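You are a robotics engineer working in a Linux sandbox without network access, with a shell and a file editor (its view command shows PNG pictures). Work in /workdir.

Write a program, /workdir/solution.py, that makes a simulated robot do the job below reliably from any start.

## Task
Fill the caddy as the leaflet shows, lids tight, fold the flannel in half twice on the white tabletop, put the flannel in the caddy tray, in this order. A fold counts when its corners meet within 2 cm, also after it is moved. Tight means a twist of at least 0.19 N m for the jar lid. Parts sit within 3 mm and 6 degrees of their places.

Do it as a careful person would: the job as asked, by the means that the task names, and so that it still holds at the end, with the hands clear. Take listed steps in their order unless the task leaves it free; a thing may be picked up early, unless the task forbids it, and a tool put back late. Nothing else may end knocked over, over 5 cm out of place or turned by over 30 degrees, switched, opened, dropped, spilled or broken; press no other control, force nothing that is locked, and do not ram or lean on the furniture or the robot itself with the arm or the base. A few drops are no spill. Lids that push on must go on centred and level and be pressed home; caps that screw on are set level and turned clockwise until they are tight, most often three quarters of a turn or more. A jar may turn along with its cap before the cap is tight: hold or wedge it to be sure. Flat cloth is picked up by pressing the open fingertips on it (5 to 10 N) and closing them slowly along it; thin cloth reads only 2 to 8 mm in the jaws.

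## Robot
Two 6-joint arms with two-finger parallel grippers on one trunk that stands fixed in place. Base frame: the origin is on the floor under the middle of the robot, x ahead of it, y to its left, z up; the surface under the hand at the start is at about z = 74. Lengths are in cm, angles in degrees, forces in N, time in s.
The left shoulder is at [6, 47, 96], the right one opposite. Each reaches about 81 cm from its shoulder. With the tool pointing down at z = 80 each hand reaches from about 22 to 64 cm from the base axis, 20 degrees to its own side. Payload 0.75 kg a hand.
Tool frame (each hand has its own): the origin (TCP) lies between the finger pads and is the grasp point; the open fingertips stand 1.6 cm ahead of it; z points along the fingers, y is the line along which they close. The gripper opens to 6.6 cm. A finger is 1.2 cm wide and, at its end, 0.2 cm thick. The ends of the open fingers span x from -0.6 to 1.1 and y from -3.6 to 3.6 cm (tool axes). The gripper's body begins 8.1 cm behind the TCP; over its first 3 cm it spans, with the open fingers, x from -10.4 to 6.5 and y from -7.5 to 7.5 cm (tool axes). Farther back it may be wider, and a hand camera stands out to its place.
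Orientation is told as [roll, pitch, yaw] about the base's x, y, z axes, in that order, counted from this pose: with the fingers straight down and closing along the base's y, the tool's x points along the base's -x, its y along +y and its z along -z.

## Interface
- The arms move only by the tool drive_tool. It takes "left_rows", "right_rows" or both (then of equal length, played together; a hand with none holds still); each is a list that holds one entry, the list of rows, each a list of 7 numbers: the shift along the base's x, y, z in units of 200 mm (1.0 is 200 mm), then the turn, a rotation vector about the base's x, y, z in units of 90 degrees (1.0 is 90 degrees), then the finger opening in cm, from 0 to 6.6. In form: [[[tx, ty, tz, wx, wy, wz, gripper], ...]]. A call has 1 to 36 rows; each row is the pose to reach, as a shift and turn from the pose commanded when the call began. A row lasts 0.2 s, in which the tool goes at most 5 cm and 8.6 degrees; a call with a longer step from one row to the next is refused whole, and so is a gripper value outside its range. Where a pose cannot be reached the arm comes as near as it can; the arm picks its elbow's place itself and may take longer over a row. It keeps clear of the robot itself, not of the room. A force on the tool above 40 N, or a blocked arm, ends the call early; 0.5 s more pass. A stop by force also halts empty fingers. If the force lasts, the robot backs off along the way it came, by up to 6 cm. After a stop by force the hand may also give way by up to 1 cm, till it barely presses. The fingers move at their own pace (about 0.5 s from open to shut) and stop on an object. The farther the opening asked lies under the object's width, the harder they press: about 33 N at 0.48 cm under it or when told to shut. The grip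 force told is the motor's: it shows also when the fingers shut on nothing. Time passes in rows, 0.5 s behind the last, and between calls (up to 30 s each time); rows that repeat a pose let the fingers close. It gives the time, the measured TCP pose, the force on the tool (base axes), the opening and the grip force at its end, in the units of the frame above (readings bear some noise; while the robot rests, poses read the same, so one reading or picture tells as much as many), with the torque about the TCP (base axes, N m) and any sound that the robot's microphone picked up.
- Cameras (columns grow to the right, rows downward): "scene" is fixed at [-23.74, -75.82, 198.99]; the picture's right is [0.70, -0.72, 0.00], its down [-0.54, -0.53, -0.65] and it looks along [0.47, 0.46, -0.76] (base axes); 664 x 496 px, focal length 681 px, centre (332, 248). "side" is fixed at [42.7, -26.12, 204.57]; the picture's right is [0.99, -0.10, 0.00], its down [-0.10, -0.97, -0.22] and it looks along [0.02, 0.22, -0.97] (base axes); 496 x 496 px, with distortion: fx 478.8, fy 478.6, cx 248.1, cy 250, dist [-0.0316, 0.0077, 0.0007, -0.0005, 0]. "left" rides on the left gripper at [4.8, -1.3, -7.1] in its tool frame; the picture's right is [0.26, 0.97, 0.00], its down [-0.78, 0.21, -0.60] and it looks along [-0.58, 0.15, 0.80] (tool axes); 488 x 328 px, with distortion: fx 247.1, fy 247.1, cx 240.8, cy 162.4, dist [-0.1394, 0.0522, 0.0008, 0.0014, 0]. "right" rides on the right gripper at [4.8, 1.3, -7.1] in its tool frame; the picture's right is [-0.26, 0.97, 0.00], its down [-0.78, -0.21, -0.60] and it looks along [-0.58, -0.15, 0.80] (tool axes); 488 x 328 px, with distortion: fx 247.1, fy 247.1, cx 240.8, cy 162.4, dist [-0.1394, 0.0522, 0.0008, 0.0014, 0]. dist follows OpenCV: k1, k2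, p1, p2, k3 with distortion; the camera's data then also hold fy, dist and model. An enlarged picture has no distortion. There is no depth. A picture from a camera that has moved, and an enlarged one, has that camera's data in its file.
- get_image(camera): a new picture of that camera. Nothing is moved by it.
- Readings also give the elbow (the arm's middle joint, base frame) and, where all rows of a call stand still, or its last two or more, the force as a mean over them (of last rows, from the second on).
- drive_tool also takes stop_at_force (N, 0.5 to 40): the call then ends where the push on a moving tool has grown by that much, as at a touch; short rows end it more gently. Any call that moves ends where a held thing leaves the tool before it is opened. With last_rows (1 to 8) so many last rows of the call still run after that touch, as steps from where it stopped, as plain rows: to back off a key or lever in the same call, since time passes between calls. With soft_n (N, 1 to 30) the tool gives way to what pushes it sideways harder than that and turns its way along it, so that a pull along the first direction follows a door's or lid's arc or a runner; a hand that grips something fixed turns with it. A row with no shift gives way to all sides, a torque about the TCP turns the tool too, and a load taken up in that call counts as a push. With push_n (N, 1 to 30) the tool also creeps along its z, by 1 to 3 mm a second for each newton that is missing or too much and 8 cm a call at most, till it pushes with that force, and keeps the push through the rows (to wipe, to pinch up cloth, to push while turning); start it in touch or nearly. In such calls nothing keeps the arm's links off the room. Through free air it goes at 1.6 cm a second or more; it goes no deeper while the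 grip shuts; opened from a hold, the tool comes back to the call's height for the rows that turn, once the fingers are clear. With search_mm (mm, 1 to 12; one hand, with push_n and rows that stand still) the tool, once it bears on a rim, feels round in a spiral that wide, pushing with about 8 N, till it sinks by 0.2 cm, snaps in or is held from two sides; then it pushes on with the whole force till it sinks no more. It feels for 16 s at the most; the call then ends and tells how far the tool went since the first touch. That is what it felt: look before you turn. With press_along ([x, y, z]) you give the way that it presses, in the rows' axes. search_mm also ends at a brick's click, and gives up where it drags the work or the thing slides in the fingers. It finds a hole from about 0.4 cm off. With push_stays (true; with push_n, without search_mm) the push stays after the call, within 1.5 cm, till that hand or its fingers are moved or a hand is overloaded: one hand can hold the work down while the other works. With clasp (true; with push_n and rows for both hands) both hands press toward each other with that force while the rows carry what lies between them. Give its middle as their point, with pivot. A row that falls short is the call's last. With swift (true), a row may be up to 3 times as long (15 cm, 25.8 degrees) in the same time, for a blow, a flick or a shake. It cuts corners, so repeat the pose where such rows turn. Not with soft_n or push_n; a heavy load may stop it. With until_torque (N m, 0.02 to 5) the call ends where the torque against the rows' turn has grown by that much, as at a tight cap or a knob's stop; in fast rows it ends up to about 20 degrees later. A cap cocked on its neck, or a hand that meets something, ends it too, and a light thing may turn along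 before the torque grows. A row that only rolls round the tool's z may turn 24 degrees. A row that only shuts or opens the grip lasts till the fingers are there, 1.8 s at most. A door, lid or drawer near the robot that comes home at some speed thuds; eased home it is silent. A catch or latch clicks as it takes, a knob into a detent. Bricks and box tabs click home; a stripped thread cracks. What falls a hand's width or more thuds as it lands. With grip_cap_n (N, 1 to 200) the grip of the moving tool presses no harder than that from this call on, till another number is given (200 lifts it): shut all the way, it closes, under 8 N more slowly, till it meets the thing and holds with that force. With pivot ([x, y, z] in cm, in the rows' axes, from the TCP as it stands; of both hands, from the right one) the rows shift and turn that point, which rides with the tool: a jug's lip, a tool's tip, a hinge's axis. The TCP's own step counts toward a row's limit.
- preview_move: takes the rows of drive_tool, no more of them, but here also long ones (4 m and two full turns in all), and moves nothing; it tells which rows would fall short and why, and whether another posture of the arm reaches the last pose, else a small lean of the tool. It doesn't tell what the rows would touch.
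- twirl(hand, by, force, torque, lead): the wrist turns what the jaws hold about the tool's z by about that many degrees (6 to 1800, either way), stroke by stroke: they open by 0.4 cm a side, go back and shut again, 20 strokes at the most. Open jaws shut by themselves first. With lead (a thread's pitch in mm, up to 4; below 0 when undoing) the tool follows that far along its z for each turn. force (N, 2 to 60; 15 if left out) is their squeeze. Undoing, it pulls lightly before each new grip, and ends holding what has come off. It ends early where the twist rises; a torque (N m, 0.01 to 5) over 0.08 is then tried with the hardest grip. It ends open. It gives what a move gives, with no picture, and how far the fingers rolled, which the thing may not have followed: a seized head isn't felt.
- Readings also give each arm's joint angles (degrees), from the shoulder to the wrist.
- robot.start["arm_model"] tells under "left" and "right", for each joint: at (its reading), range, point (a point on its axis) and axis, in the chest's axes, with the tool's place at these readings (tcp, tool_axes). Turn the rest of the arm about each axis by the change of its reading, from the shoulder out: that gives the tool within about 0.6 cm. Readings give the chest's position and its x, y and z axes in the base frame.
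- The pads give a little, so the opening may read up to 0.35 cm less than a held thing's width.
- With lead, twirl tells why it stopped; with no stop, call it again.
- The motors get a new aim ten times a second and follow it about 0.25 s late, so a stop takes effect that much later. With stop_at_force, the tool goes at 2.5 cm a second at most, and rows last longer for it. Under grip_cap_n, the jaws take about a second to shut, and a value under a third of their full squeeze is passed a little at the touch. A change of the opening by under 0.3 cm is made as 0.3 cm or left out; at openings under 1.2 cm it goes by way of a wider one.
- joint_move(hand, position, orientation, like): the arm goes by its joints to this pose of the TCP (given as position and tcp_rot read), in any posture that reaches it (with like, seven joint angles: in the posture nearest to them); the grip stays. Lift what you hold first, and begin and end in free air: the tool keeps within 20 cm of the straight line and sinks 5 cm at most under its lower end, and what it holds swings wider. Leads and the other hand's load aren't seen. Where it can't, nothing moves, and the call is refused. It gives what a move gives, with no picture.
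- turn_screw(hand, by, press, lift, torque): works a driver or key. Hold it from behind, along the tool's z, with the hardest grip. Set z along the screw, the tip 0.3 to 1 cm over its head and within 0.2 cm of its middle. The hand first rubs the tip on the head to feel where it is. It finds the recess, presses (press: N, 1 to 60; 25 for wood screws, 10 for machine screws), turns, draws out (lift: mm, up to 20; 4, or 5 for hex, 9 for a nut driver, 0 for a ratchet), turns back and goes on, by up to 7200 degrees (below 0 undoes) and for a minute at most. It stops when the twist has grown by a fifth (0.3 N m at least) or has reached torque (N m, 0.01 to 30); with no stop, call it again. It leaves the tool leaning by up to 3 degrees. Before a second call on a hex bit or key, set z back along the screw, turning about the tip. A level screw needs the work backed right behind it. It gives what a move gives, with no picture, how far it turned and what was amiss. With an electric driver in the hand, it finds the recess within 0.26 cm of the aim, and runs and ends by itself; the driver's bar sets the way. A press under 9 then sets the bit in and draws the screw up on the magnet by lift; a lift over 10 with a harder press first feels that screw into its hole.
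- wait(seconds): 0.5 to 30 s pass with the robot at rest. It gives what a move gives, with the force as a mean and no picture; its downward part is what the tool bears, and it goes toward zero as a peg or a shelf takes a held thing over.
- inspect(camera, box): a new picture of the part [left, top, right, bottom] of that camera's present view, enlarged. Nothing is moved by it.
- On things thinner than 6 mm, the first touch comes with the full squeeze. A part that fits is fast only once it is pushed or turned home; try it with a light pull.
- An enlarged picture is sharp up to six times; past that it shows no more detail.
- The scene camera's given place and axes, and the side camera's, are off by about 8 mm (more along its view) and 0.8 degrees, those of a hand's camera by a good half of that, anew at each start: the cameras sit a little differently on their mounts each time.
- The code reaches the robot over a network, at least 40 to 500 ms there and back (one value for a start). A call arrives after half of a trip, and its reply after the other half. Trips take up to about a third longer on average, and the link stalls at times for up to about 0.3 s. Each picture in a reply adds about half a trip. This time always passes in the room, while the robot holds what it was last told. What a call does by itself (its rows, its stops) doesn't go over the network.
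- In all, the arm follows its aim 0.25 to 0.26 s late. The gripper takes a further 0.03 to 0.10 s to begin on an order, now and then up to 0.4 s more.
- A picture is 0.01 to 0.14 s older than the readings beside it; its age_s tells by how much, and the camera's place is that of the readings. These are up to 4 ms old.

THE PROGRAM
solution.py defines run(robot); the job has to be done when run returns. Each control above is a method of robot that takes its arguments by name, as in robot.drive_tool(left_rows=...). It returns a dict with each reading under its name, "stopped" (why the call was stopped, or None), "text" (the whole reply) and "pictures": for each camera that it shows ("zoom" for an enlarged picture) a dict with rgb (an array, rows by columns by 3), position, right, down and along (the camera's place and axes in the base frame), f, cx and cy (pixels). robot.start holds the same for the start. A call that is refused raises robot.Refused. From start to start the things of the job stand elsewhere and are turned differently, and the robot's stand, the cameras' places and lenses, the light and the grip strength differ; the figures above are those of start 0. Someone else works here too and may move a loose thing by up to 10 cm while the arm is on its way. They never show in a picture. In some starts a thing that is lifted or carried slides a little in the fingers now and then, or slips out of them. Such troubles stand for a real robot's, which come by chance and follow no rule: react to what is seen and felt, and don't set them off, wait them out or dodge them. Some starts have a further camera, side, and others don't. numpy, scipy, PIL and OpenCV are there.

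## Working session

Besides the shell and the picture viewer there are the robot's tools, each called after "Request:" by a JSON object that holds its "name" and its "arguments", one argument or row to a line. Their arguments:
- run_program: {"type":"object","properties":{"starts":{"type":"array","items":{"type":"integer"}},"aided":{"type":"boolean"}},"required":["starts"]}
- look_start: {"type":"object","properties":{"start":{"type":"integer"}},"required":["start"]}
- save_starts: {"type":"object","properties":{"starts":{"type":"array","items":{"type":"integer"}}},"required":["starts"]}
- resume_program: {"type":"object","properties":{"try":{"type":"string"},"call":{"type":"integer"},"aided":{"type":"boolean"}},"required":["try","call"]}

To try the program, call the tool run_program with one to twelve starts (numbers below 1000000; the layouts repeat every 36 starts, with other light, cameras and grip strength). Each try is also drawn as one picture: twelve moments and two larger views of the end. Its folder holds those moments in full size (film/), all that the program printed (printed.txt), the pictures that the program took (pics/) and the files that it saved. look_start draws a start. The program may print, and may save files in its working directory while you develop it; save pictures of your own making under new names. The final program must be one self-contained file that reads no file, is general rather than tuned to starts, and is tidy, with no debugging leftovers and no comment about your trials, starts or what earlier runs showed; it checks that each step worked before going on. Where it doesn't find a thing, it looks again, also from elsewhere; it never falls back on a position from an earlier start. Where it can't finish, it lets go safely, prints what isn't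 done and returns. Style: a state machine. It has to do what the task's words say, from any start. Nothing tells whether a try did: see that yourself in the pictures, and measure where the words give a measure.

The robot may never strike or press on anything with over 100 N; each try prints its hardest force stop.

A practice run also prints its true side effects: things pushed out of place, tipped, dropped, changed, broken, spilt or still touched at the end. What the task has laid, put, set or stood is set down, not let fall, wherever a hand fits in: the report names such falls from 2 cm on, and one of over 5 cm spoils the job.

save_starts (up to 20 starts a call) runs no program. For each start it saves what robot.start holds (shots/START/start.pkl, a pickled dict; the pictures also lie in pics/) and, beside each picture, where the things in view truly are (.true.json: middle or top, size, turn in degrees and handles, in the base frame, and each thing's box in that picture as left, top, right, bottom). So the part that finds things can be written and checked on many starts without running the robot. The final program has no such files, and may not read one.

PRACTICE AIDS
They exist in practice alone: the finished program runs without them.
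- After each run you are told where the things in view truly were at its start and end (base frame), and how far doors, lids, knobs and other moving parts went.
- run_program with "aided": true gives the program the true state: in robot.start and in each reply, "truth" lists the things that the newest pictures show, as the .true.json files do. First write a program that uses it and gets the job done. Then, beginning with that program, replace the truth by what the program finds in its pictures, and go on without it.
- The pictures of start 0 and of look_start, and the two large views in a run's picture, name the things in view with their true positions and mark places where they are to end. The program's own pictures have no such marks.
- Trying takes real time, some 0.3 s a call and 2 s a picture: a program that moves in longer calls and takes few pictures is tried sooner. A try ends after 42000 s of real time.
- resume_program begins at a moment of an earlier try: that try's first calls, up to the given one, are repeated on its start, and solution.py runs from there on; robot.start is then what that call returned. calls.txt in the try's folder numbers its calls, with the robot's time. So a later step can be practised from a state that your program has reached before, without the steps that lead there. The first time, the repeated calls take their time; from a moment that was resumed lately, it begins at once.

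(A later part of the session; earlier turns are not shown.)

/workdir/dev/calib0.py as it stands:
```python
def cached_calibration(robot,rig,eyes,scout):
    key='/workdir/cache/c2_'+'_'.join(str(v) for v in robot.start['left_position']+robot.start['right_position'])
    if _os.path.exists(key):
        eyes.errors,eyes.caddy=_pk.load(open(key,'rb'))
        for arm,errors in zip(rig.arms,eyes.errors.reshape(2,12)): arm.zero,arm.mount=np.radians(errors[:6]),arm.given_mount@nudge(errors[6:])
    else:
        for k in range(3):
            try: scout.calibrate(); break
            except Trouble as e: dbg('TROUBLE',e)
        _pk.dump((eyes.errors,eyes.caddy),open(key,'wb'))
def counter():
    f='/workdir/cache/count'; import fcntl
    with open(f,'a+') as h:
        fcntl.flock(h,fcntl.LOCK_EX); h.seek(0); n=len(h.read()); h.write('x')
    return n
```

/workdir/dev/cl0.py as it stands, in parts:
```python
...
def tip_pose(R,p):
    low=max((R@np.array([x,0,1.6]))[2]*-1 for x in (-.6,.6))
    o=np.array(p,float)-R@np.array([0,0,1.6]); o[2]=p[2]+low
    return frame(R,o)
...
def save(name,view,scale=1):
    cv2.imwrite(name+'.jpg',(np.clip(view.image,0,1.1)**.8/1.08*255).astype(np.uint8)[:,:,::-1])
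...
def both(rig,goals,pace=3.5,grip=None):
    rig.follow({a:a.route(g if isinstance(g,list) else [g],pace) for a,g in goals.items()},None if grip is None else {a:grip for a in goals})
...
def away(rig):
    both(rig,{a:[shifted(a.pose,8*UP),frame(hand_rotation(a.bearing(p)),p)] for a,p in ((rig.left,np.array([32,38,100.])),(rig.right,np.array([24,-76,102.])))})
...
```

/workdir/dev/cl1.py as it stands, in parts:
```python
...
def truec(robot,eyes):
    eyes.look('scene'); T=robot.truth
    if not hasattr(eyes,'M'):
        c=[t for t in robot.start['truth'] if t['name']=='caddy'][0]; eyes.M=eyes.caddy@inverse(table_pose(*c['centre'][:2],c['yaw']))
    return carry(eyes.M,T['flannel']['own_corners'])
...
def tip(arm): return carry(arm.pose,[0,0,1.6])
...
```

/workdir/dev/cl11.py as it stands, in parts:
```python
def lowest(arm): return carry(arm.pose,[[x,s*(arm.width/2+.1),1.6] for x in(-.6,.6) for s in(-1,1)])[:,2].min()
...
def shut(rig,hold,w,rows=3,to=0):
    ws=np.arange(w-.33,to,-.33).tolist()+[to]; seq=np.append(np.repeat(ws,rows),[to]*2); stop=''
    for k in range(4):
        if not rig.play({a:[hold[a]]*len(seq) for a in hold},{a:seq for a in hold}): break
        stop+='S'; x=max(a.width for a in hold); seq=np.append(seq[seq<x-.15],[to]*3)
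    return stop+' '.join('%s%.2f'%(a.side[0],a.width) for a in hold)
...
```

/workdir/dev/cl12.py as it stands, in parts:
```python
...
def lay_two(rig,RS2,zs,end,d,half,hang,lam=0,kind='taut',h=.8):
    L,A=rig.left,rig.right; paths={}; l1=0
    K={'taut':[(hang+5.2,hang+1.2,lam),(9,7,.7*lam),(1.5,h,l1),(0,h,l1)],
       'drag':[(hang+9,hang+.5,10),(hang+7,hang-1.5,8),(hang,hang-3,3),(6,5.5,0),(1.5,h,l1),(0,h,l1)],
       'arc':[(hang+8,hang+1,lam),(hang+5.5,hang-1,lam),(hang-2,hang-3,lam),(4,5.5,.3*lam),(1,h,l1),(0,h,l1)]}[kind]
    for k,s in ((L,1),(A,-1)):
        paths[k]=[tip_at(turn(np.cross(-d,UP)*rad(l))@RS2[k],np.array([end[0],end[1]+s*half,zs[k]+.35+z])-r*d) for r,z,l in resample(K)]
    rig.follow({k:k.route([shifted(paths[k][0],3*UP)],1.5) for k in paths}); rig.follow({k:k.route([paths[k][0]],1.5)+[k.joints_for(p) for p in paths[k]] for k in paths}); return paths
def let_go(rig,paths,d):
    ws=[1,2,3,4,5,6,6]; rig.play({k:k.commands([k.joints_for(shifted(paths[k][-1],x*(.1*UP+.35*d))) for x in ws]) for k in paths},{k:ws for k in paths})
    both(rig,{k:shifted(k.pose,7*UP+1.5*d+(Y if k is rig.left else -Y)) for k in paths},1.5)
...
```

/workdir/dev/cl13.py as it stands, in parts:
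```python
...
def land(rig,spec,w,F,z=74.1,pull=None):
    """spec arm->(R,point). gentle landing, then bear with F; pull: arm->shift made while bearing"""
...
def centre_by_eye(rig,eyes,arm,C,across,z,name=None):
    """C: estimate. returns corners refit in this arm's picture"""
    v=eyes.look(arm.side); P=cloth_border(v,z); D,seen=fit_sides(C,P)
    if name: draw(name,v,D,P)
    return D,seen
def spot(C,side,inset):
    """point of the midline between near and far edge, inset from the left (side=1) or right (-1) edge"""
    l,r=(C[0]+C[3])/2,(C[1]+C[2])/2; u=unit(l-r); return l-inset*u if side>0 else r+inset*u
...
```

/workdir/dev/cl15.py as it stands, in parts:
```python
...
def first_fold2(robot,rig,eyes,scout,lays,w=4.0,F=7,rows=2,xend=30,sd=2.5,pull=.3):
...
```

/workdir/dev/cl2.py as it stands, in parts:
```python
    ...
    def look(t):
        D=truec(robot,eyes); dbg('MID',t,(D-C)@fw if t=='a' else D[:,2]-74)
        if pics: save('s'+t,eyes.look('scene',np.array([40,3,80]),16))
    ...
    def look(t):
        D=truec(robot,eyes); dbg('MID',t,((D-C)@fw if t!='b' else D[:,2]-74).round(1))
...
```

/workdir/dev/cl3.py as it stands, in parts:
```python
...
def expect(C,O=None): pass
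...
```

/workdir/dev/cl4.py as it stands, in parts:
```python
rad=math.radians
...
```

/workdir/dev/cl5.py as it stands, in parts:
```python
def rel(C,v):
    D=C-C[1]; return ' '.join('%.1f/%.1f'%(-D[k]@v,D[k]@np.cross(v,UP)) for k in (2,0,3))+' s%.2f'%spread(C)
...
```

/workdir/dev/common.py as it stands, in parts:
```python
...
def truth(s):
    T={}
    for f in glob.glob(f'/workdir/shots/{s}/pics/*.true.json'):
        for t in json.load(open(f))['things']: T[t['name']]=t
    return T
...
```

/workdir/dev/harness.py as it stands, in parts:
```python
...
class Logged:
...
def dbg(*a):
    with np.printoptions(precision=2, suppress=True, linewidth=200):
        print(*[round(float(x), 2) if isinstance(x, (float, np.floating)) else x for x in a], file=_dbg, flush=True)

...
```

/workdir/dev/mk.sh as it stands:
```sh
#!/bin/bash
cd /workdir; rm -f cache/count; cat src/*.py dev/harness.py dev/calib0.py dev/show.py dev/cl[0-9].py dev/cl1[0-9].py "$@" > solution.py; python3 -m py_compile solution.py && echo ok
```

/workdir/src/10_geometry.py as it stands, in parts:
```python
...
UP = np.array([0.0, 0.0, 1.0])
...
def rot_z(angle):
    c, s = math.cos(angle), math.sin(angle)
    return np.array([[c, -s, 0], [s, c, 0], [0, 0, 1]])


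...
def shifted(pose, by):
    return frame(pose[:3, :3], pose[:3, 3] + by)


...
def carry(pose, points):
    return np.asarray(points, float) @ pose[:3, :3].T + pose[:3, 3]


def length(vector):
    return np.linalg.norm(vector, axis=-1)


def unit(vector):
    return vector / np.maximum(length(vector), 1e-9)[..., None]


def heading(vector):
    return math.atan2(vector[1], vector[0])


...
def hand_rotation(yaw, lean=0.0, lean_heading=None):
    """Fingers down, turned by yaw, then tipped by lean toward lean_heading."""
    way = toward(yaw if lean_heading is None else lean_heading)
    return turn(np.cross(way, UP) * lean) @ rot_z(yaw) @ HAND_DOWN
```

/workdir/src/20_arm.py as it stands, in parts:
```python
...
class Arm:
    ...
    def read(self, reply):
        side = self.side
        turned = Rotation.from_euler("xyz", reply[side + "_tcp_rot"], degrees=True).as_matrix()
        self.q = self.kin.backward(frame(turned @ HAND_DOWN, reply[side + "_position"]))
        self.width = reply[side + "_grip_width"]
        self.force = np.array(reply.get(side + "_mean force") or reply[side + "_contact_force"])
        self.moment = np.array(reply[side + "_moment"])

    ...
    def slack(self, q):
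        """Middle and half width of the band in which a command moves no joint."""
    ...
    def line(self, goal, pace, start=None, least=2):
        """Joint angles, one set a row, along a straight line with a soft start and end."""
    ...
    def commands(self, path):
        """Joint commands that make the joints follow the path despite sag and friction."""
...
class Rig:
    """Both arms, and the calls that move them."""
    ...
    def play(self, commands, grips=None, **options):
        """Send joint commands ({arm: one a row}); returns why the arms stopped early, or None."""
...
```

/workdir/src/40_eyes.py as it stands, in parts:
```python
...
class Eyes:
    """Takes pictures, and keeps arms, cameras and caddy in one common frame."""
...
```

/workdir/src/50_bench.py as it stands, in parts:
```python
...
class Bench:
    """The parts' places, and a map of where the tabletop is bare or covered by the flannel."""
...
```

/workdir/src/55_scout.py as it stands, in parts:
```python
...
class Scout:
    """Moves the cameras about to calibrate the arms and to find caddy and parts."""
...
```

```bash
cd /workdir && cat > dev/cl16.py <<'E'
def tc(robot,eyes): return carry(eyes.M,robot.truth['flannel']['own_corners'])
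def strip_ready(robot,rig,eyes,scout): return first_fold2(robot,rig,eyes,scout,[dict(lam=0,kind='drag',h=.3)])
def aim2(robot,rig,eyes,C,w,sl,sr,lean,bias):
    L,A=rig.left,rig.right; lf=Y; R0={L:hand_rotation(heading(lf),rad(lean),heading(-lf)),A:hand_rotation(heading(-lf),rad(lean),heading(lf))}; sides=((L,1,sl),(A,-1,sr))
    both(rig,{k:tip_pose(R0[k],spot(C,s,d)+13*UP+s*2*lf) for k,s,d in sides},grip=w); T=truec(robot,eyes); e={}; fws=[]
    for k,s,d in sides:
        D,seen=centre_by_eye(rig,eyes,k,C,X,74.2); edge=(D[3],D[0]) if s>0 else (D[2],D[1]); f=unit(edge[0]-edge[1]); fws.append(f); e[k]=np.mean(edge,0)-s*d*np.cross(UP,f)+bias*f
    fw=unit(sum(fws)); return {k:(rot_z(heading(fw))@R0[k],e[k]) for k in e},fw,T
def finish2(robot,rig,eyes,spec,a,w,log,lean=22,xend=30,lay=dict(lam=25,kind='arc',h=.5)):
    L,A=rig.left,rig.right; hang=14.85-w/2+.3; RS2={k:hand_rotation(s*math.pi/2,rad(lean),-s*math.pi/2) for k,s in ((L,1),(A,-1))}
    both(rig,{k:tip_pose(spec[k][0],a[k]+(hang+3.5)*UP) for k in a},1.5); D=truec(robot,eyes); log.append('\n  hang z%s y%s'%((D-D[1])[[2,0,3],2].round(1),(D-D[1])[[2,0,3],1].round(1)))
    paths=lay_two(rig,RS2,{k:a[k][2] for k in a},(xend,1.5),-X,length(a[L]-a[A])/2+.05,hang,**lay); let_go(rig,paths,-X); away(rig)
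    c=np.array([xend+12,-6,74]); expect([c]*4,[c,c-14.8*X,c+14.8*(Y-X),c+14.8*Y]); G=truec(robot,eyes); save('t4',eyes.look('scene',c+7*(Y-X),12)); dbg('FOLD2',*log,'END',rel(G,-X)); return G
def stepwise(robot,rig,eyes,C,w=6.6,F=11,sl=3.0,sr=2.8,lean=22,bias=0):
    L,A=rig.left,rig.right; spec,fw,T=aim2(robot,rig,eyes,C,w,sl,sr,lean,bias); lf=np.cross(UP,fw)
    hold,a=land(rig,spec,w,F,73.9); log=['e %.2f %.2f off %.2f'%(*[(tip(k)-T.mean(0))@fw for k in a],(T[2]+T[3]-T[0]-T[1])@fw/2)]; w0=w
    for i,w1 in enumerate((6.0,5.4,4.6,3.6,2.6,1.6,0)):
        shut(rig,hold,w0,3,w1); w0=w1; v=eyes.look('right',a[A]-1.0*lf+.8*UP,4.6); save('s%d'%i,v); D=tc(robot,eyes)-T
        log.append('\n  w%.1f/%.1f tip %.2f %.2f z %.2f u%s y%s'%(L.width,A.width,*[(tip(k)-T.mean(0))@fw for k in a],lowest(A)-74,(D@fw)[[2,1,0,3]].round(1),(D@lf)[[2,1,0,3]].round(1)))
    return finish2(robot,rig,eyes,spec,a,w,log)
E
cat > dev/exp49.py <<'E'
def main(robot):
    robot=Logged(robot); n=counter(); rig=Rig(robot); eyes=Eyes(rig); bench=Bench(eyes); scout=Scout(rig,eyes,bench); cached_calibration(robot,rig,eyes,scout); dbg('VAR',n)
    C=strip_ready(robot,rig,eyes,scout); G=stepwise(robot,rig,eyes,C)
E
dev/mk.sh dev/exp49.py; cat dev/dr.sh; dev/dr.sh 49 2>&1 | tail -5
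```

```text
ok
#!/bin/bash
cd /workdir; python3 dev/dry.py ${1:-1} 2>&1 | awk '/^dry|Error|Trace|File/{print; n=0; next} {if(n++<4) print}' | head -40
dry 35 done
dry 36 done
dry 37 done
dry 38 done
dry 39 done
```

Request:
{"name": "run_program", "arguments": {
  "starts": [33,141,177,213],
  "aided": true
}}

```text
start 33: the program ran to its end; ended at 140 s after 75 calls; force stops 0; side effects: none; picture: runs/065_start33/film.png
truly, at the start (base frame, cm): caddy middle [46.9, -31.0, 75.5], turned 70.0 degrees; soaking jar middle [32.6, 28.0, 76.8], turned -9.0 degrees; ring sieve middle [32.9, 40.0, 76.3], turned 20.0 degrees; silver wash bottle middle [48.6, 54.4, 78.5], turned 135.0 degrees; eye loupe middle [44.2, 34.2, 76.2], turned -122.0 degrees; ring brush middle [26.3, 32.2, 78.5], turned -59.0 degrees; jar lid middle [54.0, 41.6, 74.7], turned 42.0 degrees; bottle cap middle [50.0, 23.3, 75.0], turned -127.0 degrees; flannel middle [47.0, 6.3, 74.2], its own corners [[30.8, 19.1, 74.1], [33.7, -9.3, 74.3], [63.2, -6.6, 74.1], [60.5, 21.9, 74.1]], 97% lying open; white tabletop top [56.2, 7.5, 74.0], turned -90.0 degrees; caddy tray top [42.6, -29.5, 74.8], turned 70.0 degrees
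truly, at the end (base frame, cm): caddy middle [46.9, -31.0, 75.5], turned 70.0 degrees; soaking jar middle [32.6, 28.0, 76.8], turned -9.0 degrees; ring sieve middle [32.9, 40.0, 76.3], turned 20.0 degrees; silver wash bottle middle [48.6, 54.4, 78.5], turned 135.0 degrees; eye loupe middle [44.2, 34.2, 76.2], turned -122.0 degrees; ring brush middle [26.3, 32.2, 78.5], turned -59.0 degrees; jar lid middle [54.0, 41.6, 74.7], turned 42.0 degrees; bottle cap middle [50.0, 23.3, 75.0], turned -127.0 degrees; flannel middle [34.5, 1.3, 74.5], its own corners [[41.6, -5.4, 74.3], [43.2, -4.1, 74.1], [40.5, -6.2, 74.1], [41.9, -5.8, 74.4]], 26% lying open; white tabletop top [56.2, 7.5, 74.0], turned -90.0 degrees; caddy tray top [42.6, -29.5, 74.8], turned 70.0 degrees

start 141: the program ran to its end; ended at 161 s after 76 calls; force stops 0; side effects: none; picture: runs/065_start141/film.png
truly, at the start (base frame, cm): caddy middle [46.9, -31.1, 75.5], turned 70.0 degrees; soaking jar middle [32.6, 27.9, 76.8], turned -9.0 degrees; ring sieve middle [32.9, 40.0, 76.3], turned 20.0 degrees; silver wash bottle middle [48.6, 54.3, 78.5], turned 135.0 degrees; eye loupe middle [44.2, 34.2, 76.2], turned -122.0 degrees; ring brush middle [26.3, 32.2, 78.5], turned -59.0 degrees; jar lid middle [54.0, 41.6, 74.7], turned 42.0 degrees; bottle cap middle [50.0, 23.3, 75.0], turned -127.0 degrees; flannel middle [47.0, 6.3, 74.2], its own corners [[30.8, 19.1, 74.1], [33.6, -9.3, 74.3], [63.2, -6.6, 74.1], [60.5, 21.9, 74.1]], 97% lying open; white tabletop top [56.2, 7.5, 74.0], turned -90.0 degrees; caddy tray top [42.6, -29.5, 74.8], turned 70.0 degrees
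truly, at the end (base frame, cm): caddy middle [46.9, -31.1, 75.5], turned 70.0 degrees; soaking jar middle [32.6, 27.9, 76.8], turned -9.0 degrees; ring sieve middle [32.9, 40.0, 76.3], turned 20.0 degrees; silver wash bottle middle [48.6, 54.3, 78.5], turned 135.0 degrees; eye loupe middle [44.2, 34.2, 76.2], turned -122.0 degrees; ring brush middle [26.3, 32.2, 78.5], turned -59.0 degrees; jar lid middle [54.0, 41.6, 74.7], turned 42.0 degrees; bottle cap middle [50.0, 23.3, 75.0], turned -127.0 degrees; flannel middle [34.6, 1.5, 74.5], its own corners [[41.8, -5.7, 74.1], [43.5, -2.3, 74.6], [40.6, -6.2, 74.1], [41.8, -6.0, 74.2]], 27% lying open; white tabletop top [56.2, 7.5, 74.0], turned -90.0 degrees; caddy tray top [42.6, -29.5, 74.8], turned 70.0 degrees

start 177: the program ran to its end; ended at 140 s after 72 calls; force stops 0; side effects: none; picture: runs/065_start177/film.png
truly, at the start (base frame, cm): caddy middle [46.9, -31.1, 75.5], turned 70.0 degrees; soaking jar middle [32.6, 27.9, 76.8], turned -9.0 degrees; ring sieve middle [32.9, 40.0, 76.3], turned 20.0 degrees; silver wash bottle middle [48.6, 54.3, 78.5], turned 135.0 degrees; eye loupe middle [44.2, 34.2, 76.2], turned -122.0 degrees; ring brush middle [26.3, 32.2, 78.5], turned -59.0 degrees; jar lid middle [54.0, 41.6, 74.7], turned 42.0 degrees; bottle cap middle [50.0, 23.3, 75.0], turned -127.0 degrees; flannel middle [47.0, 6.3, 74.2], its own corners [[30.8, 19.1, 74.1], [33.6, -9.3, 74.3], [63.2, -6.6, 74.1], [60.5, 21.9, 74.1]], 97% lying open; white tabletop top [56.2, 7.5, 74.0], turned -90.0 degrees; caddy tray top [42.6, -29.5, 74.8], turned 70.0 degrees
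truly, at the end (base frame, cm): caddy middle [46.9, -31.1, 75.5], turned 70.0 degrees; soaking jar middle [32.6, 27.9, 76.8], turned -9.0 degrees; ring sieve middle [32.9, 40.0, 76.3], turned 20.0 degrees; silver wash bottle middle [48.6, 54.3, 78.5], turned 135.0 degrees; eye loupe middle [44.2, 34.2, 76.2], turned -122.0 degrees; ring brush middle [26.3, 32.2, 78.5], turned -59.0 degrees; jar lid middle [54.0, 41.6, 74.7], turned 42.0 degrees; bottle cap middle [50.0, 23.3, 75.0], turned -127.0 degrees; flannel middle [35.0, 1.5, 74.4], its own corners [[42.1, -5.7, 74.1], [44.3, -2.6, 74.4], [41.1, -5.9, 74.1], [42.2, -5.9, 74.3]], 28% lying open; white tabletop top [56.2, 7.5, 74.0], turned -90.0 degrees; caddy tray top [42.6, -29.5, 74.8], turned 70.0 degrees

start 213: the program ran to its end; ended at 155 s after 76 calls; force stops 0; side effects: none; picture: runs/065_start213/film.png
truly, at the start (base frame, cm): caddy middle [46.9, -31.0, 75.5], turned 70.0 degrees; soaking jar middle [32.6, 28.0, 76.8], turned -9.0 degrees; ring sieve middle [32.9, 40.0, 76.3], turned 20.0 degrees; silver wash bottle middle [48.6, 54.4, 78.5], turned 135.0 degrees; eye loupe middle [44.2, 34.2, 76.2], turned -122.0 degrees; ring brush middle [26.3, 32.2, 78.5], turned -59.0 degrees; jar lid middle [54.0, 41.6, 74.7], turned 42.0 degrees; bottle cap middle [50.0, 23.3, 75.0], turned -127.0 degrees; flannel middle [47.0, 6.3, 74.2], its own corners [[30.8, 19.1, 74.1], [33.7, -9.3, 74.3], [63.2, -6.6, 74.1], [60.5, 21.9, 74.1]], 97% lying open; white tabletop top [56.2, 7.5, 74.0], turned -90.0 degrees; caddy tray top [42.6, -29.5, 74.8], turned 70.0 degrees
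truly, at the end (base frame, cm): caddy middle [46.9, -31.0, 75.5], turned 70.0 degrees; soaking jar middle [32.6, 28.0, 76.8], turned -9.0 degrees; ring sieve middle [32.9, 40.0, 76.3], turned 20.0 degrees; silver wash bottle middle [48.6, 54.4, 78.5], turned 135.0 degrees; eye loupe middle [44.2, 34.2, 76.2], turned -122.0 degrees; ring brush middle [26.3, 32.2, 78.5], turned -59.0 degrees; jar lid middle [54.0, 41.6, 74.7], turned 42.0 degrees; bottle cap middle [50.0, 23.3, 75.0], turned -127.0 degrees; flannel middle [34.1, 1.4, 74.8], its own corners [[41.7, -5.3, 74.2], [41.1, -4.5, 74.1], [38.7, -6.6, 74.1], [42.1, -5.4, 74.3]], 26% lying open; white tabletop top [56.2, 7.5, 74.0], turned -90.0 degrees; caddy tray top [42.6, -29.5, 74.8], turned 70.0 degrees
```

```bash
cd /workdir && for d in runs/065_*; do echo $d; grep -E 'FOLD2|  w|hang|STOP|CRASH' $d/debug.txt | cut -c1-150; done; python3 - <<'P'
import glob,cv2,numpy as np
rows=[]
for d in sorted(glob.glob('runs/065_*')):
    rows.append(np.hstack([cv2.resize(cv2.imread(f'{d}/s{i}.jpg'),(300,300),interpolation=cv2.INTER_AREA)[40:260] for i in (0,2,3,4,6)]))
cv2.imwrite('view/m.png',np.vstack(rows))
P
```

```text
runs/065_start141
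FOLD2 e 0.12 0.00 off 0.14 
  w5.8/6.0 tip 0.19 -0.08 z -0.17 u[ 0.7  0.7 -0.2 -0.2] y[-0.2 -0.2  0.1  0. ] 
  w5.2/5.4 tip 0.19 -0.04 z -0.17 u[ 0.9  0.9 -0.4 -0.4] y[-0.  -0.1  0.1  0.1] 
  w4.4/4.5 tip 0.18 -0.04 z -0.17 u[ 1.4  1.3 -0.9 -0.8] y[-0.1 -0.1  0.1  0.1] 
  w3.5/3.5 tip 0.28 0.06 z -0.17 u[ 2.   1.9 -1.3 -1.2] y[-0.2 -0.2  0.1  0.1] 
  w2.5/2.4 tip 0.25 0.10 z -0.16 u[ 2.5  2.3 -1.9 -1.9] y[-0.2 -0.2 -0.  -0. ] 
  w1.5/1.5 tip 0.20 0.23 z -0.17 u[ 3.1  2.2 -2.2 -2.1] y[0.1 0.5 0.4 0.4] 
  w0.3/0.3 tip 0.15 0.22 z -0.15 u[ 3.5  1.7 -2.5 -2.6] y[0.3 1.8 0.3 0.4] 
  hang z[2.9 2.6 2.8] y[-3.7 -3.3 -3.6] END -2.9/-3.9 -1.7/-3.4 -1.7/-3.7 s4.89
runs/065_start177
FOLD2 e 0.35 -0.04 off 0.23 
  w5.9/5.9 tip 0.38 0.02 z -0.22 u[ 0.5  0.5 -0.4 -0.4] y[-0.1 -0.1 -0.2 -0.2] 
  w5.3/5.3 tip 0.33 -0.01 z -0.22 u[ 0.6  0.6 -0.6 -0.5] y[-0.  -0.  -0.1  0. ] 
  w4.6/4.6 tip 0.31 -0.02 z -0.21 u[ 1.1  1.1 -1.  -1. ] y[-0.1 -0.2 -0.2 -0.1] 
  w3.5/3.5 tip 0.30 -0.01 z -0.24 u[ 1.5  1.5 -1.5 -1.5] y[-0.1 -0.1 -0.1 -0. ] 
  w2.5/2.5 tip 0.27 0.00 z -0.24 u[ 2.   2.  -2.  -2.1] y[-0.1 -0.2 -0.   0.1] 
  w1.6/1.5 tip 0.27 0.03 z -0.20 u[ 2.5  2.  -2.1 -2.2] y[0.  0.2 0.2 0.4] 
  w0.3/0.3 tip 0.26 -0.01 z -0.22 u[ 2.9  1.1 -2.9 -3. ] y[ 0.4  2.  -0.6 -0.4] 
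  hang z[3.1 2.8 3. ] y[-3.  -2.6 -3.1] END -3.2/-3.3 -2.2/-3.1 -2.1/-3.3 s4.61
runs/065_start213
FOLD2 e 0.48 0.28 off 0.37 
  w5.8/5.8 tip 0.52 0.36 z -0.24 u[ 0.9  0.9 -0.  -0. ] y[-0.2 -0.2 -0.1 -0.1] 
  w5.3/5.2 tip 0.51 0.49 z -0.22 u[ 1.4  1.4 -0.2 -0.2] y[-0.4 -0.4 -0.1  0. ] 
  w4.6/4.5 tip 0.53 0.48 z -0.22 u[ 1.8  1.8 -0.6 -0.5] y[-0.4 -0.4  0.   0.1] 
  w3.5/3.4 tip 0.55 0.57 z -0.23 u[ 2.4  2.5 -1.1 -1. ] y[-0.4 -0.5 -0.   0.2] 
  w2.5/2.5 tip 0.58 0.60 z -0.23 u[ 3.   3.  -1.5 -1.5] y[-0.5 -0.5  0.2  0.4] 
  w1.5/1.5 tip 0.59 0.66 z -0.22 u[ 3.4  3.5 -1.9 -1.9] y[-0.4 -0.4  0.3  0.5] 
  w0.4/0.3 tip 0.54 0.36 z -0.18 u[ 5.2  3.5 -2.7 -2.9] y[-0.7  0.2 -0.2 -0. ] 
  hang z[ 1.7 -0.1  0. ] y[-1.9 -0.6 -0.6] END -2.4/-2.1 0.6/-0.8 1.0/-0.9 s3.61
runs/065_start33
FOLD2 e 0.37 0.15 off 0.23 
  w6.0/6.0 tip 0.41 0.16 z -0.19 u[ 0.8  0.7 -0.3 -0.2] y[-0.1 -0.1 -0.1  0. ] 
  w5.3/5.4 tip 0.43 0.21 z -0.20 u[ 1.1  1.  -0.5 -0.5] y[-0.1 -0.1 -0.1  0. ] 
  w4.6/4.6 tip 0.45 0.21 z -0.17 u[ 1.5  1.4 -1.  -0.9] y[-0.1 -0.2 -0.1  0. ] 
  w3.5/3.6 tip 0.46 0.29 z -0.20 u[ 2.   2.  -1.3 -1.2] y[-0.2 -0.2 -0.   0.1] 
  w2.6/2.6 tip 0.49 0.29 z -0.19 u[ 2.5  2.4 -1.8 -1.8] y[0.1 0.  0.1 0.2] 
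  w1.5/1.6 tip 0.53 0.38 z -0.19 u[ 3.   2.4 -2.2 -2.2] y[0.3 0.4 0.1 0.2] 
  w0.3/0.3 tip 0.47 0.26 z -0.15 u[ 3.3  2.6 -2.8 -2.9] y[ 0.6  0.9 -0.2 -0.1] 
  hang z[2.  1.9 1.9] y[-1.9 -1.1 -1.6] END -2.7/-2.1 -1.6/-1.3 -1.3/-1.7 s3.42
```

View /workdir/view/m.png

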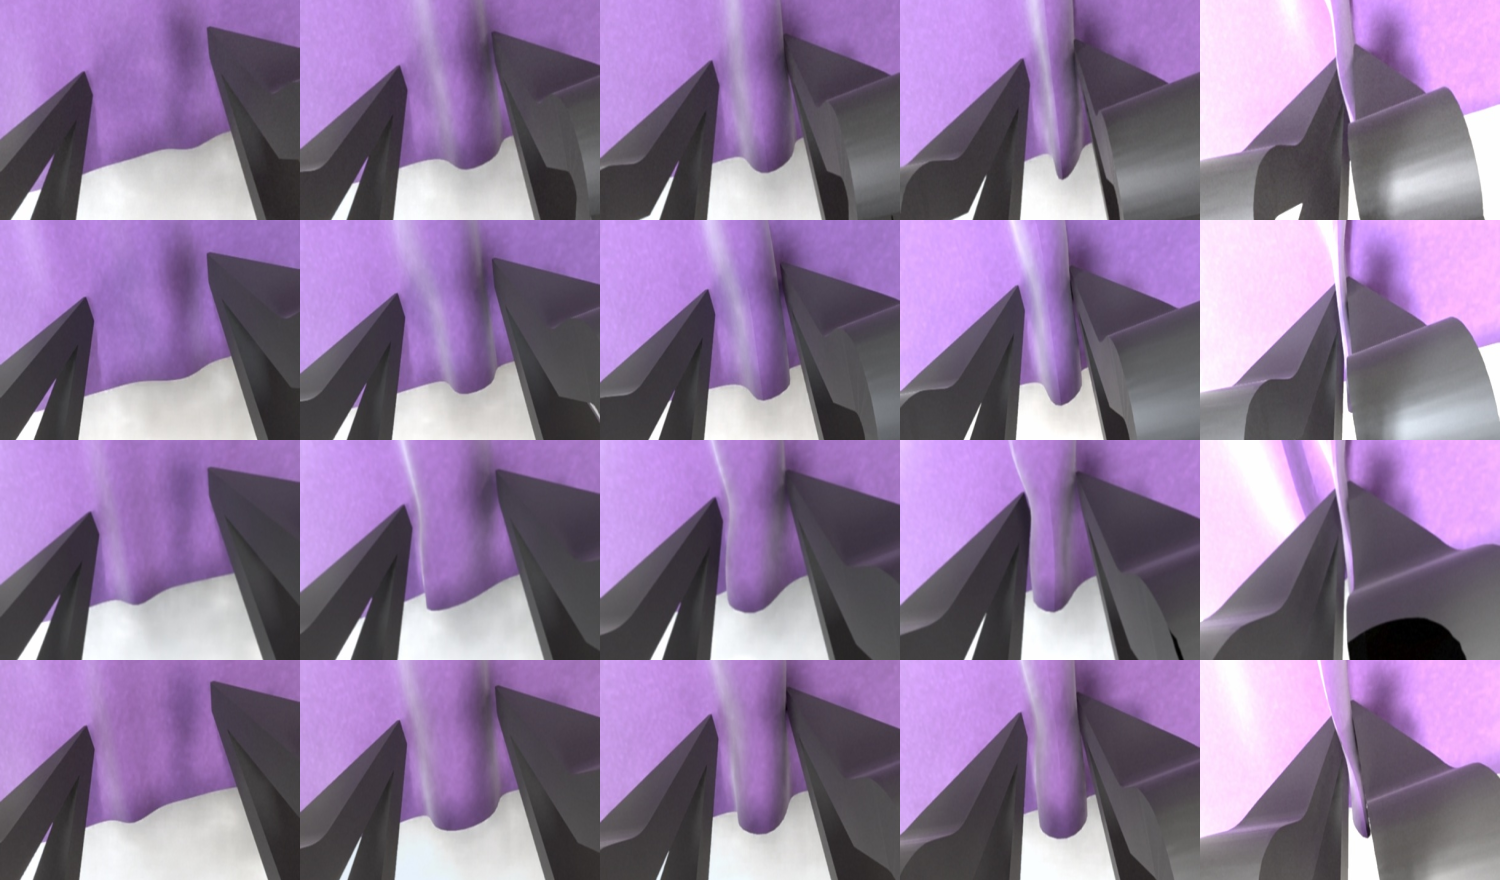

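```bash
cd /workdir
cat >> dev/cl16.py <<'E'
def arch_bite(robot,rig,eyes,C,ws,h,w=6.6,F=10,sl=3.0,sr=2.8,lean=22,bias=0,rows=2):
    L,A=rig.left,rig.right; spec,fw,T=aim2(robot,rig,eyes,C,w,sl,sr,lean,bias); lf=np.cross(UP,fw)
    hold,a=land(rig,spec,w,F,73.9); log=['ws %.1f h %.1f off %.2f'%(ws,h,(T[2]+T[3]-T[0]-T[1])@fw/2)]
    def note(i):
        v=eyes.look('right',a[A]-1.0*lf+.8*UP,4.6); save('s%d'%i,v); D=tc(robot,eyes)-T
        log.append('\n  w%.2f/%.2f tip %.1f %.1f z %.1f %.1f u%s y%s'%(L.width,A.width,*[(tip(k)-T.mean(0))@fw for k in a],lowest(L)-74,lowest(A)-74,(D@fw)[[2,1,0,3]].round(1),(D@lf)[[2,1,0,3]].round(1)))
    shut(rig,hold,w,rows,ws); note(0); now={k:k.pose for k in a}
    for k in a: k.lag=k.slack(k.q)[0]
    paths={k:k.commands(k.line(shifted(now[k],(h+.15)*UP),.3,least=3)) for k in a}; rig.play({k:list(np.linspace(hold[k],paths[k][0],4)[1:-1])+paths[k] for k in a}); note(1)
    shut(rig,{k:k.q+k.lag for k in a},ws,1); note(2)
    return finish2(robot,rig,eyes,spec,a,w-1,log)
E
cat > dev/exp50.py <<'E'
V=[(2.6,.3),(2.6,.9),(3.3,.5),(2.6,.6),(2.0,.9),(3.0,1.2)]
def main(robot):
    robot=Logged(robot); n=counter(); rig=Rig(robot); eyes=Eyes(rig); bench=Bench(eyes); scout=Scout(rig,eyes,bench); cached_calibration(robot,rig,eyes,scout); dbg('VAR',n)
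    C=strip_ready(robot,rig,eyes,scout); G=arch_bite(robot,rig,eyes,C,*V[n%6])
E
dev/mk.sh dev/exp50.py; dev/dr.sh 50 2>&1 | grep -v done | tail -5
```

```text
ok
```

Request:
{"name": "run_program", "arguments": {
  "starts": [33,105,141,177,213,249],
  "aided": true
}}

```text
start 33: the program ran to its end; ended at 134 s after 68 calls; force stops 0; side effects: none; picture: runs/066_start33/film.png
truly, at the start (base frame, cm): caddy middle [46.9, -31.0, 75.5], turned 70.0 degrees; soaking jar middle [32.6, 28.0, 76.8], turned -9.0 degrees; ring sieve middle [32.9, 40.0, 76.3], turned 20.0 degrees; silver wash bottle middle [48.6, 54.4, 78.5], turned 135.0 degrees; eye loupe middle [44.2, 34.2, 76.2], turned -122.0 degrees; ring brush middle [26.3, 32.2, 78.5], turned -59.0 degrees; jar lid middle [54.0, 41.6, 74.7], turned 42.0 degrees; bottle cap middle [50.0, 23.3, 75.0], turned -127.0 degrees; flannel middle [47.0, 6.3, 74.2], its own corners [[30.8, 19.1, 74.1], [33.7, -9.3, 74.3], [63.2, -6.6, 74.1], [60.5, 21.9, 74.1]], 97% lying open; white tabletop top [56.2, 7.5, 74.0], turned -90.0 degrees; caddy tray top [42.6, -29.5, 74.8], turned 70.0 degrees
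truly, at the end (base frame, cm): caddy middle [46.9, -31.0, 75.5], turned 70.0 degrees; soaking jar middle [32.6, 28.0, 76.8], turned -9.0 degrees; ring sieve middle [32.9, 40.0, 76.3], turned 20.0 degrees; silver wash bottle middle [48.6, 54.4, 78.5], turned 135.0 degrees; eye loupe middle [44.2, 34.2, 76.2], turned -122.0 degrees; ring brush middle [26.3, 32.2, 78.5], turned -59.0 degrees; jar lid middle [54.0, 41.6, 74.7], turned 42.0 degrees; bottle cap middle [50.0, 23.3, 75.0], turned -127.0 degrees; flannel middle [35.4, 1.2, 74.4], its own corners [[42.5, -5.7, 74.2], [43.8, -4.2, 74.2], [41.8, -6.3, 74.1], [42.8, -5.9, 74.3]], 27% lying open; white tabletop top [56.2, 7.5, 74.0], turned -90.0 degrees; caddy tray top [42.6, -29.5, 74.8], turned 70.0 degrees

start 105: the program ran to its end; ended at 138 s after 67 calls; force stops 0; side effects: none; picture: runs/066_start105/film.png
truly, at the start (base frame, cm): caddy middle [46.9, -31.1, 75.5], turned 70.0 degrees; soaking jar middle [32.6, 27.9, 76.8], turned -9.0 degrees; ring sieve middle [32.9, 40.0, 76.3], turned 20.0 degrees; silver wash bottle middle [48.6, 54.3, 78.5], turned 135.0 degrees; eye loupe middle [44.2, 34.2, 76.2], turned -122.0 degrees; ring brush middle [26.3, 32.2, 78.5], turned -59.0 degrees; jar lid middle [54.0, 41.6, 74.7], turned 42.0 degrees; bottle cap middle [50.0, 23.3, 75.0], turned -127.0 degrees; flannel middle [47.0, 6.3, 74.2], its own corners [[30.8, 19.1, 74.1], [33.6, -9.3, 74.3], [63.2, -6.6, 74.1], [60.5, 21.9, 74.1]], 97% lying open; white tabletop top [56.2, 7.5, 74.0], turned -90.0 degrees; caddy tray top [42.6, -29.5, 74.8], turned 70.0 degrees
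truly, at the end (base frame, cm): caddy middle [46.9, -31.1, 75.5], turned 70.0 degrees; soaking jar middle [32.6, 27.9, 76.8], turned -9.0 degrees; ring sieve middle [32.9, 40.0, 76.3], turned 20.0 degrees; silver wash bottle middle [48.6, 54.3, 78.5], turned 135.0 degrees; eye loupe middle [44.2, 34.2, 76.2], turned -122.0 degrees; ring brush middle [26.3, 32.2, 78.5], turned -59.0 degrees; jar lid middle [54.0, 41.6, 74.7], turned 42.0 degrees; bottle cap middle [50.0, 23.3, 75.0], turned -127.0 degrees; flannel middle [34.4, 1.4, 74.6], its own corners [[42.8, -4.7, 74.1], [41.6, -4.7, 74.1], [40.3, -5.5, 74.1], [43.2, -5.0, 74.1]], 26% lying open; white tabletop top [56.2, 7.5, 74.0], turned -90.0 degrees; caddy tray top [42.6, -29.5, 74.8], turned 70.0 degrees

start 141: the program ran to its end; ended at 150 s after 67 calls; force stops 0; side effects: none; picture: runs/066_start141/film.png
truly, at the start (base frame, cm): caddy middle [46.9, -31.1, 75.5], turned 70.0 degrees; soaking jar middle [32.6, 27.9, 76.8], turned -9.0 degrees; ring sieve middle [32.9, 40.0, 76.3], turned 20.0 degrees; silver wash bottle middle [48.6, 54.3, 78.5], turned 135.0 degrees; eye loupe middle [44.2, 34.2, 76.2], turned -122.0 degrees; ring brush middle [26.3, 32.2, 78.5], turned -59.0 degrees; jar lid middle [54.0, 41.6, 74.7], turned 42.0 degrees; bottle cap middle [50.0, 23.3, 75.0], turned -127.0 degrees; flannel middle [47.0, 6.3, 74.2], its own corners [[30.8, 19.1, 74.1], [33.6, -9.3, 74.3], [63.2, -6.6, 74.1], [60.5, 21.9, 74.1]], 97% lying open; white tabletop top [56.2, 7.5, 74.0], turned -90.0 degrees; caddy tray top [42.6, -29.5, 74.8], turned 70.0 degrees
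truly, at the end (base frame, cm): caddy middle [46.9, -31.1, 75.5], turned 70.0 degrees; soaking jar middle [32.6, 27.9, 76.8], turned -9.0 degrees; ring sieve middle [32.9, 40.0, 76.3], turned 20.0 degrees; silver wash bottle middle [48.6, 54.3, 78.5], turned 135.0 degrees; eye loupe middle [44.2, 34.2, 76.2], turned -122.0 degrees; ring brush middle [26.3, 32.2, 78.5], turned -59.0 degrees; jar lid middle [54.0, 41.6, 74.7], turned 42.0 degrees; bottle cap middle [50.0, 23.3, 75.0], turned -127.0 degrees; flannel middle [35.4, 0.9, 74.4], its own corners [[41.9, -6.0, 74.4], [44.5, -4.7, 74.1], [40.5, -8.2, 74.1], [42.2, -6.0, 74.5]], 30% lying open; white tabletop top [56.2, 7.5, 74.0], turned -90.0 degrees; caddy tray top [42.6, -29.5, 74.8], turned 70.0 degrees

start 177: the program ran to its end; ended at 134 s after 66 calls; force stops 0; side effects: none; picture: runs/066_start177/film.png
truly, at the start (base frame, cm): caddy middle [46.9, -31.1, 75.5], turned 70.0 degrees; soaking jar middle [32.6, 27.9, 76.8], turned -9.0 degrees; ring sieve middle [32.9, 40.0, 76.3], turned 20.0 degrees; silver wash bottle middle [48.6, 54.3, 78.5], turned 135.0 degrees; eye loupe middle [44.2, 34.2, 76.2], turned -122.0 degrees; ring brush middle [26.3, 32.2, 78.5], turned -59.0 degrees; jar lid middle [54.0, 41.6, 74.7], turned 42.0 degrees; bottle cap middle [50.0, 23.3, 75.0], turned -127.0 degrees; flannel middle [47.0, 6.3, 74.2], its own corners [[30.8, 19.1, 74.1], [33.6, -9.3, 74.3], [63.2, -6.6, 74.1], [60.5, 21.9, 74.1]], 97% lying open; white tabletop top [56.2, 7.5, 74.0], turned -90.0 degrees; caddy tray top [42.6, -29.5, 74.8], turned 70.0 degrees
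truly, at the end (base frame, cm): caddy middle [46.9, -31.1, 75.5], turned 70.0 degrees; soaking jar middle [32.6, 27.9, 76.8], turned -9.0 degrees; ring sieve middle [32.9, 40.0, 76.3], turned 20.0 degrees; silver wash bottle middle [48.6, 54.3, 78.5], turned 135.0 degrees; eye loupe middle [44.2, 34.2, 76.2], turned -122.0 degrees; ring brush middle [26.3, 32.2, 78.5], turned -59.0 degrees; jar lid middle [54.0, 41.6, 74.7], turned 42.0 degrees; bottle cap middle [50.0, 23.3, 75.0], turned -127.0 degrees; flannel middle [34.7, 1.1, 74.4], its own corners [[42.4, -5.5, 74.3], [41.9, -5.6, 74.2], [41.1, -6.3, 74.1], [42.5, -5.7, 74.5]], 26% lying open; white tabletop top [56.2, 7.5, 74.0], turned -90.0 degrees; caddy tray top [42.6, -29.5, 74.8], turned 70.0 degrees

start 213: the program ran to its end; ended at 143 s after 66 calls; force stops 0; side effects: none; picture: runs/066_start213/film.png
truly, at the start (base frame, cm): caddy middle [46.9, -31.0, 75.5], turned 70.0 degrees; soaking jar middle [32.6, 28.0, 76.8], turned -9.0 degrees; ring sieve middle [32.9, 40.0, 76.3], turned 20.0 degrees; silver wash bottle middle [48.6, 54.4, 78.5], turned 135.0 degrees; eye loupe middle [44.2, 34.2, 76.2], turned -122.0 degrees; ring brush middle [26.3, 32.2, 78.5], turned -59.0 degrees; jar lid middle [54.0, 41.6, 74.7], turned 42.0 degrees; bottle cap middle [50.0, 23.3, 75.0], turned -127.0 degrees; flannel middle [47.0, 6.3, 74.2], its own corners [[30.8, 19.1, 74.1], [33.7, -9.3, 74.3], [63.2, -6.6, 74.1], [60.5, 21.9, 74.1]], 97% lying open; white tabletop top [56.2, 7.5, 74.0], turned -90.0 degrees; caddy tray top [42.6, -29.5, 74.8], turned 70.0 degrees
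truly, at the end (base frame, cm): caddy middle [46.9, -31.0, 75.5], turned 70.0 degrees; soaking jar middle [32.6, 28.0, 76.8], turned -9.0 degrees; ring sieve middle [32.9, 40.0, 76.3], turned 20.0 degrees; silver wash bottle middle [48.6, 54.4, 78.5], turned 135.0 degrees; eye loupe middle [44.2, 34.2, 76.2], turned -122.0 degrees; ring brush middle [26.3, 32.2, 78.5], turned -59.0 degrees; jar lid middle [54.0, 41.6, 74.7], turned 42.0 degrees; bottle cap middle [50.0, 23.3, 75.0], turned -127.0 degrees; flannel middle [35.6, 1.2, 74.7], its own corners [[42.4, -5.0, 74.5], [45.1, -4.6, 74.1], [41.4, -6.3, 74.1], [42.3, -5.7, 74.5]], 28% lying open; white tabletop top [56.2, 7.5, 74.0], turned -90.0 degrees; caddy tray top [42.6, -29.5, 74.8], turned 70.0 degrees

start 249: the program ran to its end; ended at 134 s after 66 calls; force stops 0; side effects: none; picture: runs/066_start249/film.png
truly, at the start (base frame, cm): caddy middle [46.9, -31.0, 75.5], turned 70.0 degrees; soaking jar middle [32.6, 28.0, 76.8], turned -9.0 degrees; ring sieve middle [32.9, 40.0, 76.3], turned 20.0 degrees; silver wash bottle middle [48.6, 54.4, 78.5], turned 135.0 degrees; eye loupe middle [44.2, 34.2, 76.2], turned -122.0 degrees; ring brush middle [26.3, 32.2, 78.5], turned -59.0 degrees; jar lid middle [54.0, 41.6, 74.7], turned 42.0 degrees; bottle cap middle [50.0, 23.3, 75.0], turned -127.0 degrees; flannel middle [47.0, 6.3, 74.2], its own corners [[30.8, 19.1, 74.1], [33.7, -9.3, 74.3], [63.2, -6.6, 74.1], [60.5, 21.9, 74.1]], 97% lying open; white tabletop top [56.2, 7.5, 74.0], turned -90.0 degrees; caddy tray top [42.6, -29.5, 74.8], turned 70.0 degrees
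truly, at the end (base frame, cm): caddy middle [46.9, -31.0, 75.5], turned 70.0 degrees; soaking jar middle [32.6, 28.0, 76.8], turned -9.0 degrees; ring sieve middle [32.9, 40.0, 76.3], turned 20.0 degrees; silver wash bottle middle [48.6, 54.4, 78.5], turned 135.0 degrees; eye loupe middle [44.2, 34.2, 76.2], turned -122.0 degrees; ring brush middle [26.3, 32.2, 78.5], turned -59.0 degrees; jar lid middle [54.0, 41.6, 74.7], turned 42.0 degrees; bottle cap middle [50.0, 23.3, 75.0], turned -127.0 degrees; flannel middle [34.9, 0.6, 74.4], its own corners [[42.4, -5.9, 74.3], [42.4, -5.8, 74.1], [40.9, -6.9, 74.1], [42.6, -6.2, 74.4]], 27% lying open; white tabletop top [56.2, 7.5, 74.0], turned -90.0 degrees; caddy tray top [42.6, -29.5, 74.8], turned 70.0 degrees
```

```bash
cd /workdir && for d in runs/066_*; do echo $d; grep -E 'FOLD2|  w|hang|STOP|CRASH' $d/debug.txt | cut -c1-150; done
```

```text
runs/066_start105
FOLD2 ws 2.6 h 0.3 off 0.18 
  w2.44/2.49 tip 0.3 0.2 z -0.0 -0.2 u[ 2.4  2.4 -2.1 -2.1] y[ 0.1  0.1 -0.2 -0.1] 
  w2.41/2.46 tip 0.2 0.1 z 0.0 -0.2 u[ 2.3  2.4 -2.1 -2.1] y[ 0.1  0.1 -0.1 -0. ] 
  w0.31/0.39 tip 0.0 -0.3 z 0.0 -0.1 u[ 3.   3.  -3.1 -3.1] y[0.5 0.6 0.  0.1] 
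  hang z[ 0.7 -0.1  0.1] y[-0.6  0.2 -0.3] END -1.3/-0.8 1.2/-0.0 1.6/-0.3 s2.94
runs/066_start141
FOLD2 ws 2.6 h 0.6 off 0.19 
  w2.53/2.49 tip -0.1 0.1 z -0.0 -0.2 u[ 2.3  2.3 -1.9 -2. ] y[-0.3 -0.3  0.1 -0. ] 
  w2.49/2.44 tip -0.4 -0.4 z -0.0 -0.1 u[ 1.9  1.8 -2.3 -2.4] y[-0.2 -0.2 -0.1 -0.1] 
  w0.46/0.33 tip -0.5 -0.5 z 0.0 -0.1 u[ 3.   1.9 -3.2 -3.3] y[-1.1 -0.5  0.   0. ] 
  hang z[3.2 2.6 2.7] y[-3.9 -1.8 -2.2] END -4.0/-3.5 -2.6/-1.3 -2.3/-1.3 s5.32
runs/066_start177
FOLD2 ws 2.6 h 0.9 off 0.23 
  w2.54/2.60 tip 0.1 0.0 z -0.1 -0.2 u[ 2.   2.1 -2.1 -2. ] y[ 0.  -0.  -0.2 -0.2] 
  w2.52/2.58 tip -0.1 -0.4 z -0.0 -0.2 u[ 1.8  1.8 -2.4 -2.3] y[ 0.   0.1 -0.3 -0.3] 
  w0.34/0.40 tip -0.5 -0.7 z 0.0 -0.0 u[ 3.2  3.4 -3.4 -3.4] y[-0.4 -0.4 -0.  -0. ] 
  hang z[ 0.5 -0.1  0.1] y[-0.8  0.1 -0.3] END -0.8/-0.7 0.5/0.1 0.6/-0.1 s1.57
runs/066_start213
FOLD2 ws 3.3 h 0.5 off 0.33 
  w3.22/3.29 tip 0.5 0.1 z 0.1 -0.2 u[ 1.8  1.7 -2.  -2. ] y[-0.  -0.  -0.6 -0.6] 
  w3.19/3.34 tip 0.3 -0.2 z 0.1 -0.2 u[ 1.5  1.5 -2.  -2. ] y[ 0.2  0.1 -0.5 -0.4] 
  w0.31/0.38 tip 0.1 -0.5 z 0.2 -0.2 u[ 2.2  0.  -3.8 -4. ] y[ 0.7  1.7 -0.9 -0.7] 
  hang z[2.7 2.3 2.6] y[-1.9 -1.1 -1.3] END -3.7/-1.7 -2.7/-0.4 -2.8/-1.1 s4.07
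runs/066_start249
FOLD2 ws 3.0 h 1.2 off 0.33 
  w2.94/2.92 tip 0.3 -0.3 z -0.3 -0.1 u[ 1.9  1.9 -1.9 -1.9] y[-0.1 -0.1 -0.4 -0.4] 
  w2.90/2.89 tip -0.3 -0.8 z -0.3 -0.1 u[ 1.3  1.4 -2.2 -2.2] y[-0.1 -0.2 -0.5 -0.4] 
  w0.34/0.39 tip -0.5 -1.0 z -0.2 0.0 u[ 2.7  2.5 -3.4 -3.5] y[-0.7 -0.6 -0.5 -0.5] 
  hang z[1.2 0.3 0.4] y[-1.3 -0.2 -0.6] END -1.5/-1.1 -0.0/-0.1 0.2/-0.4 s1.86
runs/066_start33
FOLD2 ws 2.0 h 0.9 off 0.26 
  w1.92/1.95 tip 0.3 0.0 z -0.1 -0.2 u[ 2.2  2.1 -2.3 -2.4] y[0.3 0.2 0.  0. ] 
  w1.88/1.90 tip -0.2 -0.5 z -0.0 -0.1 u[ 1.8  1.7 -2.7 -2.8] y[ 0.4  0.4 -0.1 -0.2] 
  w0.43/0.45 tip -0.5 -0.8 z 0.0 -0.1 u[ 2.2  1.5 -3.6 -3.8] y[ 0.3  0.8 -0.5 -0.6] 
  hang z[1.6 1.3 1.4] y[-1.9 -1.2 -1.9] END -2.0/-2.1 -1.3/-1.5 -1.0/-1.7 s2.90
```

```bash
cd /workdir && python3 - <<'P'
s=open('dev/cl16.py').read()
s=s.replace("""    for k in a: k.lag=k.slack(k.q)[0]
    paths={k:k.commands(k.line(shifted(now[k],(h+.15)*UP),.3,least=3)) for k in a}; rig""","""    paths={k:k.commands(k.line(shifted(now[k],(h+.1)*UP),.3,least=3)) for k in a}; rig""")
open('dev/cl16.py','w').write(s)
P
dev/mk.sh dev/exp50.py
```

```text
ok
```

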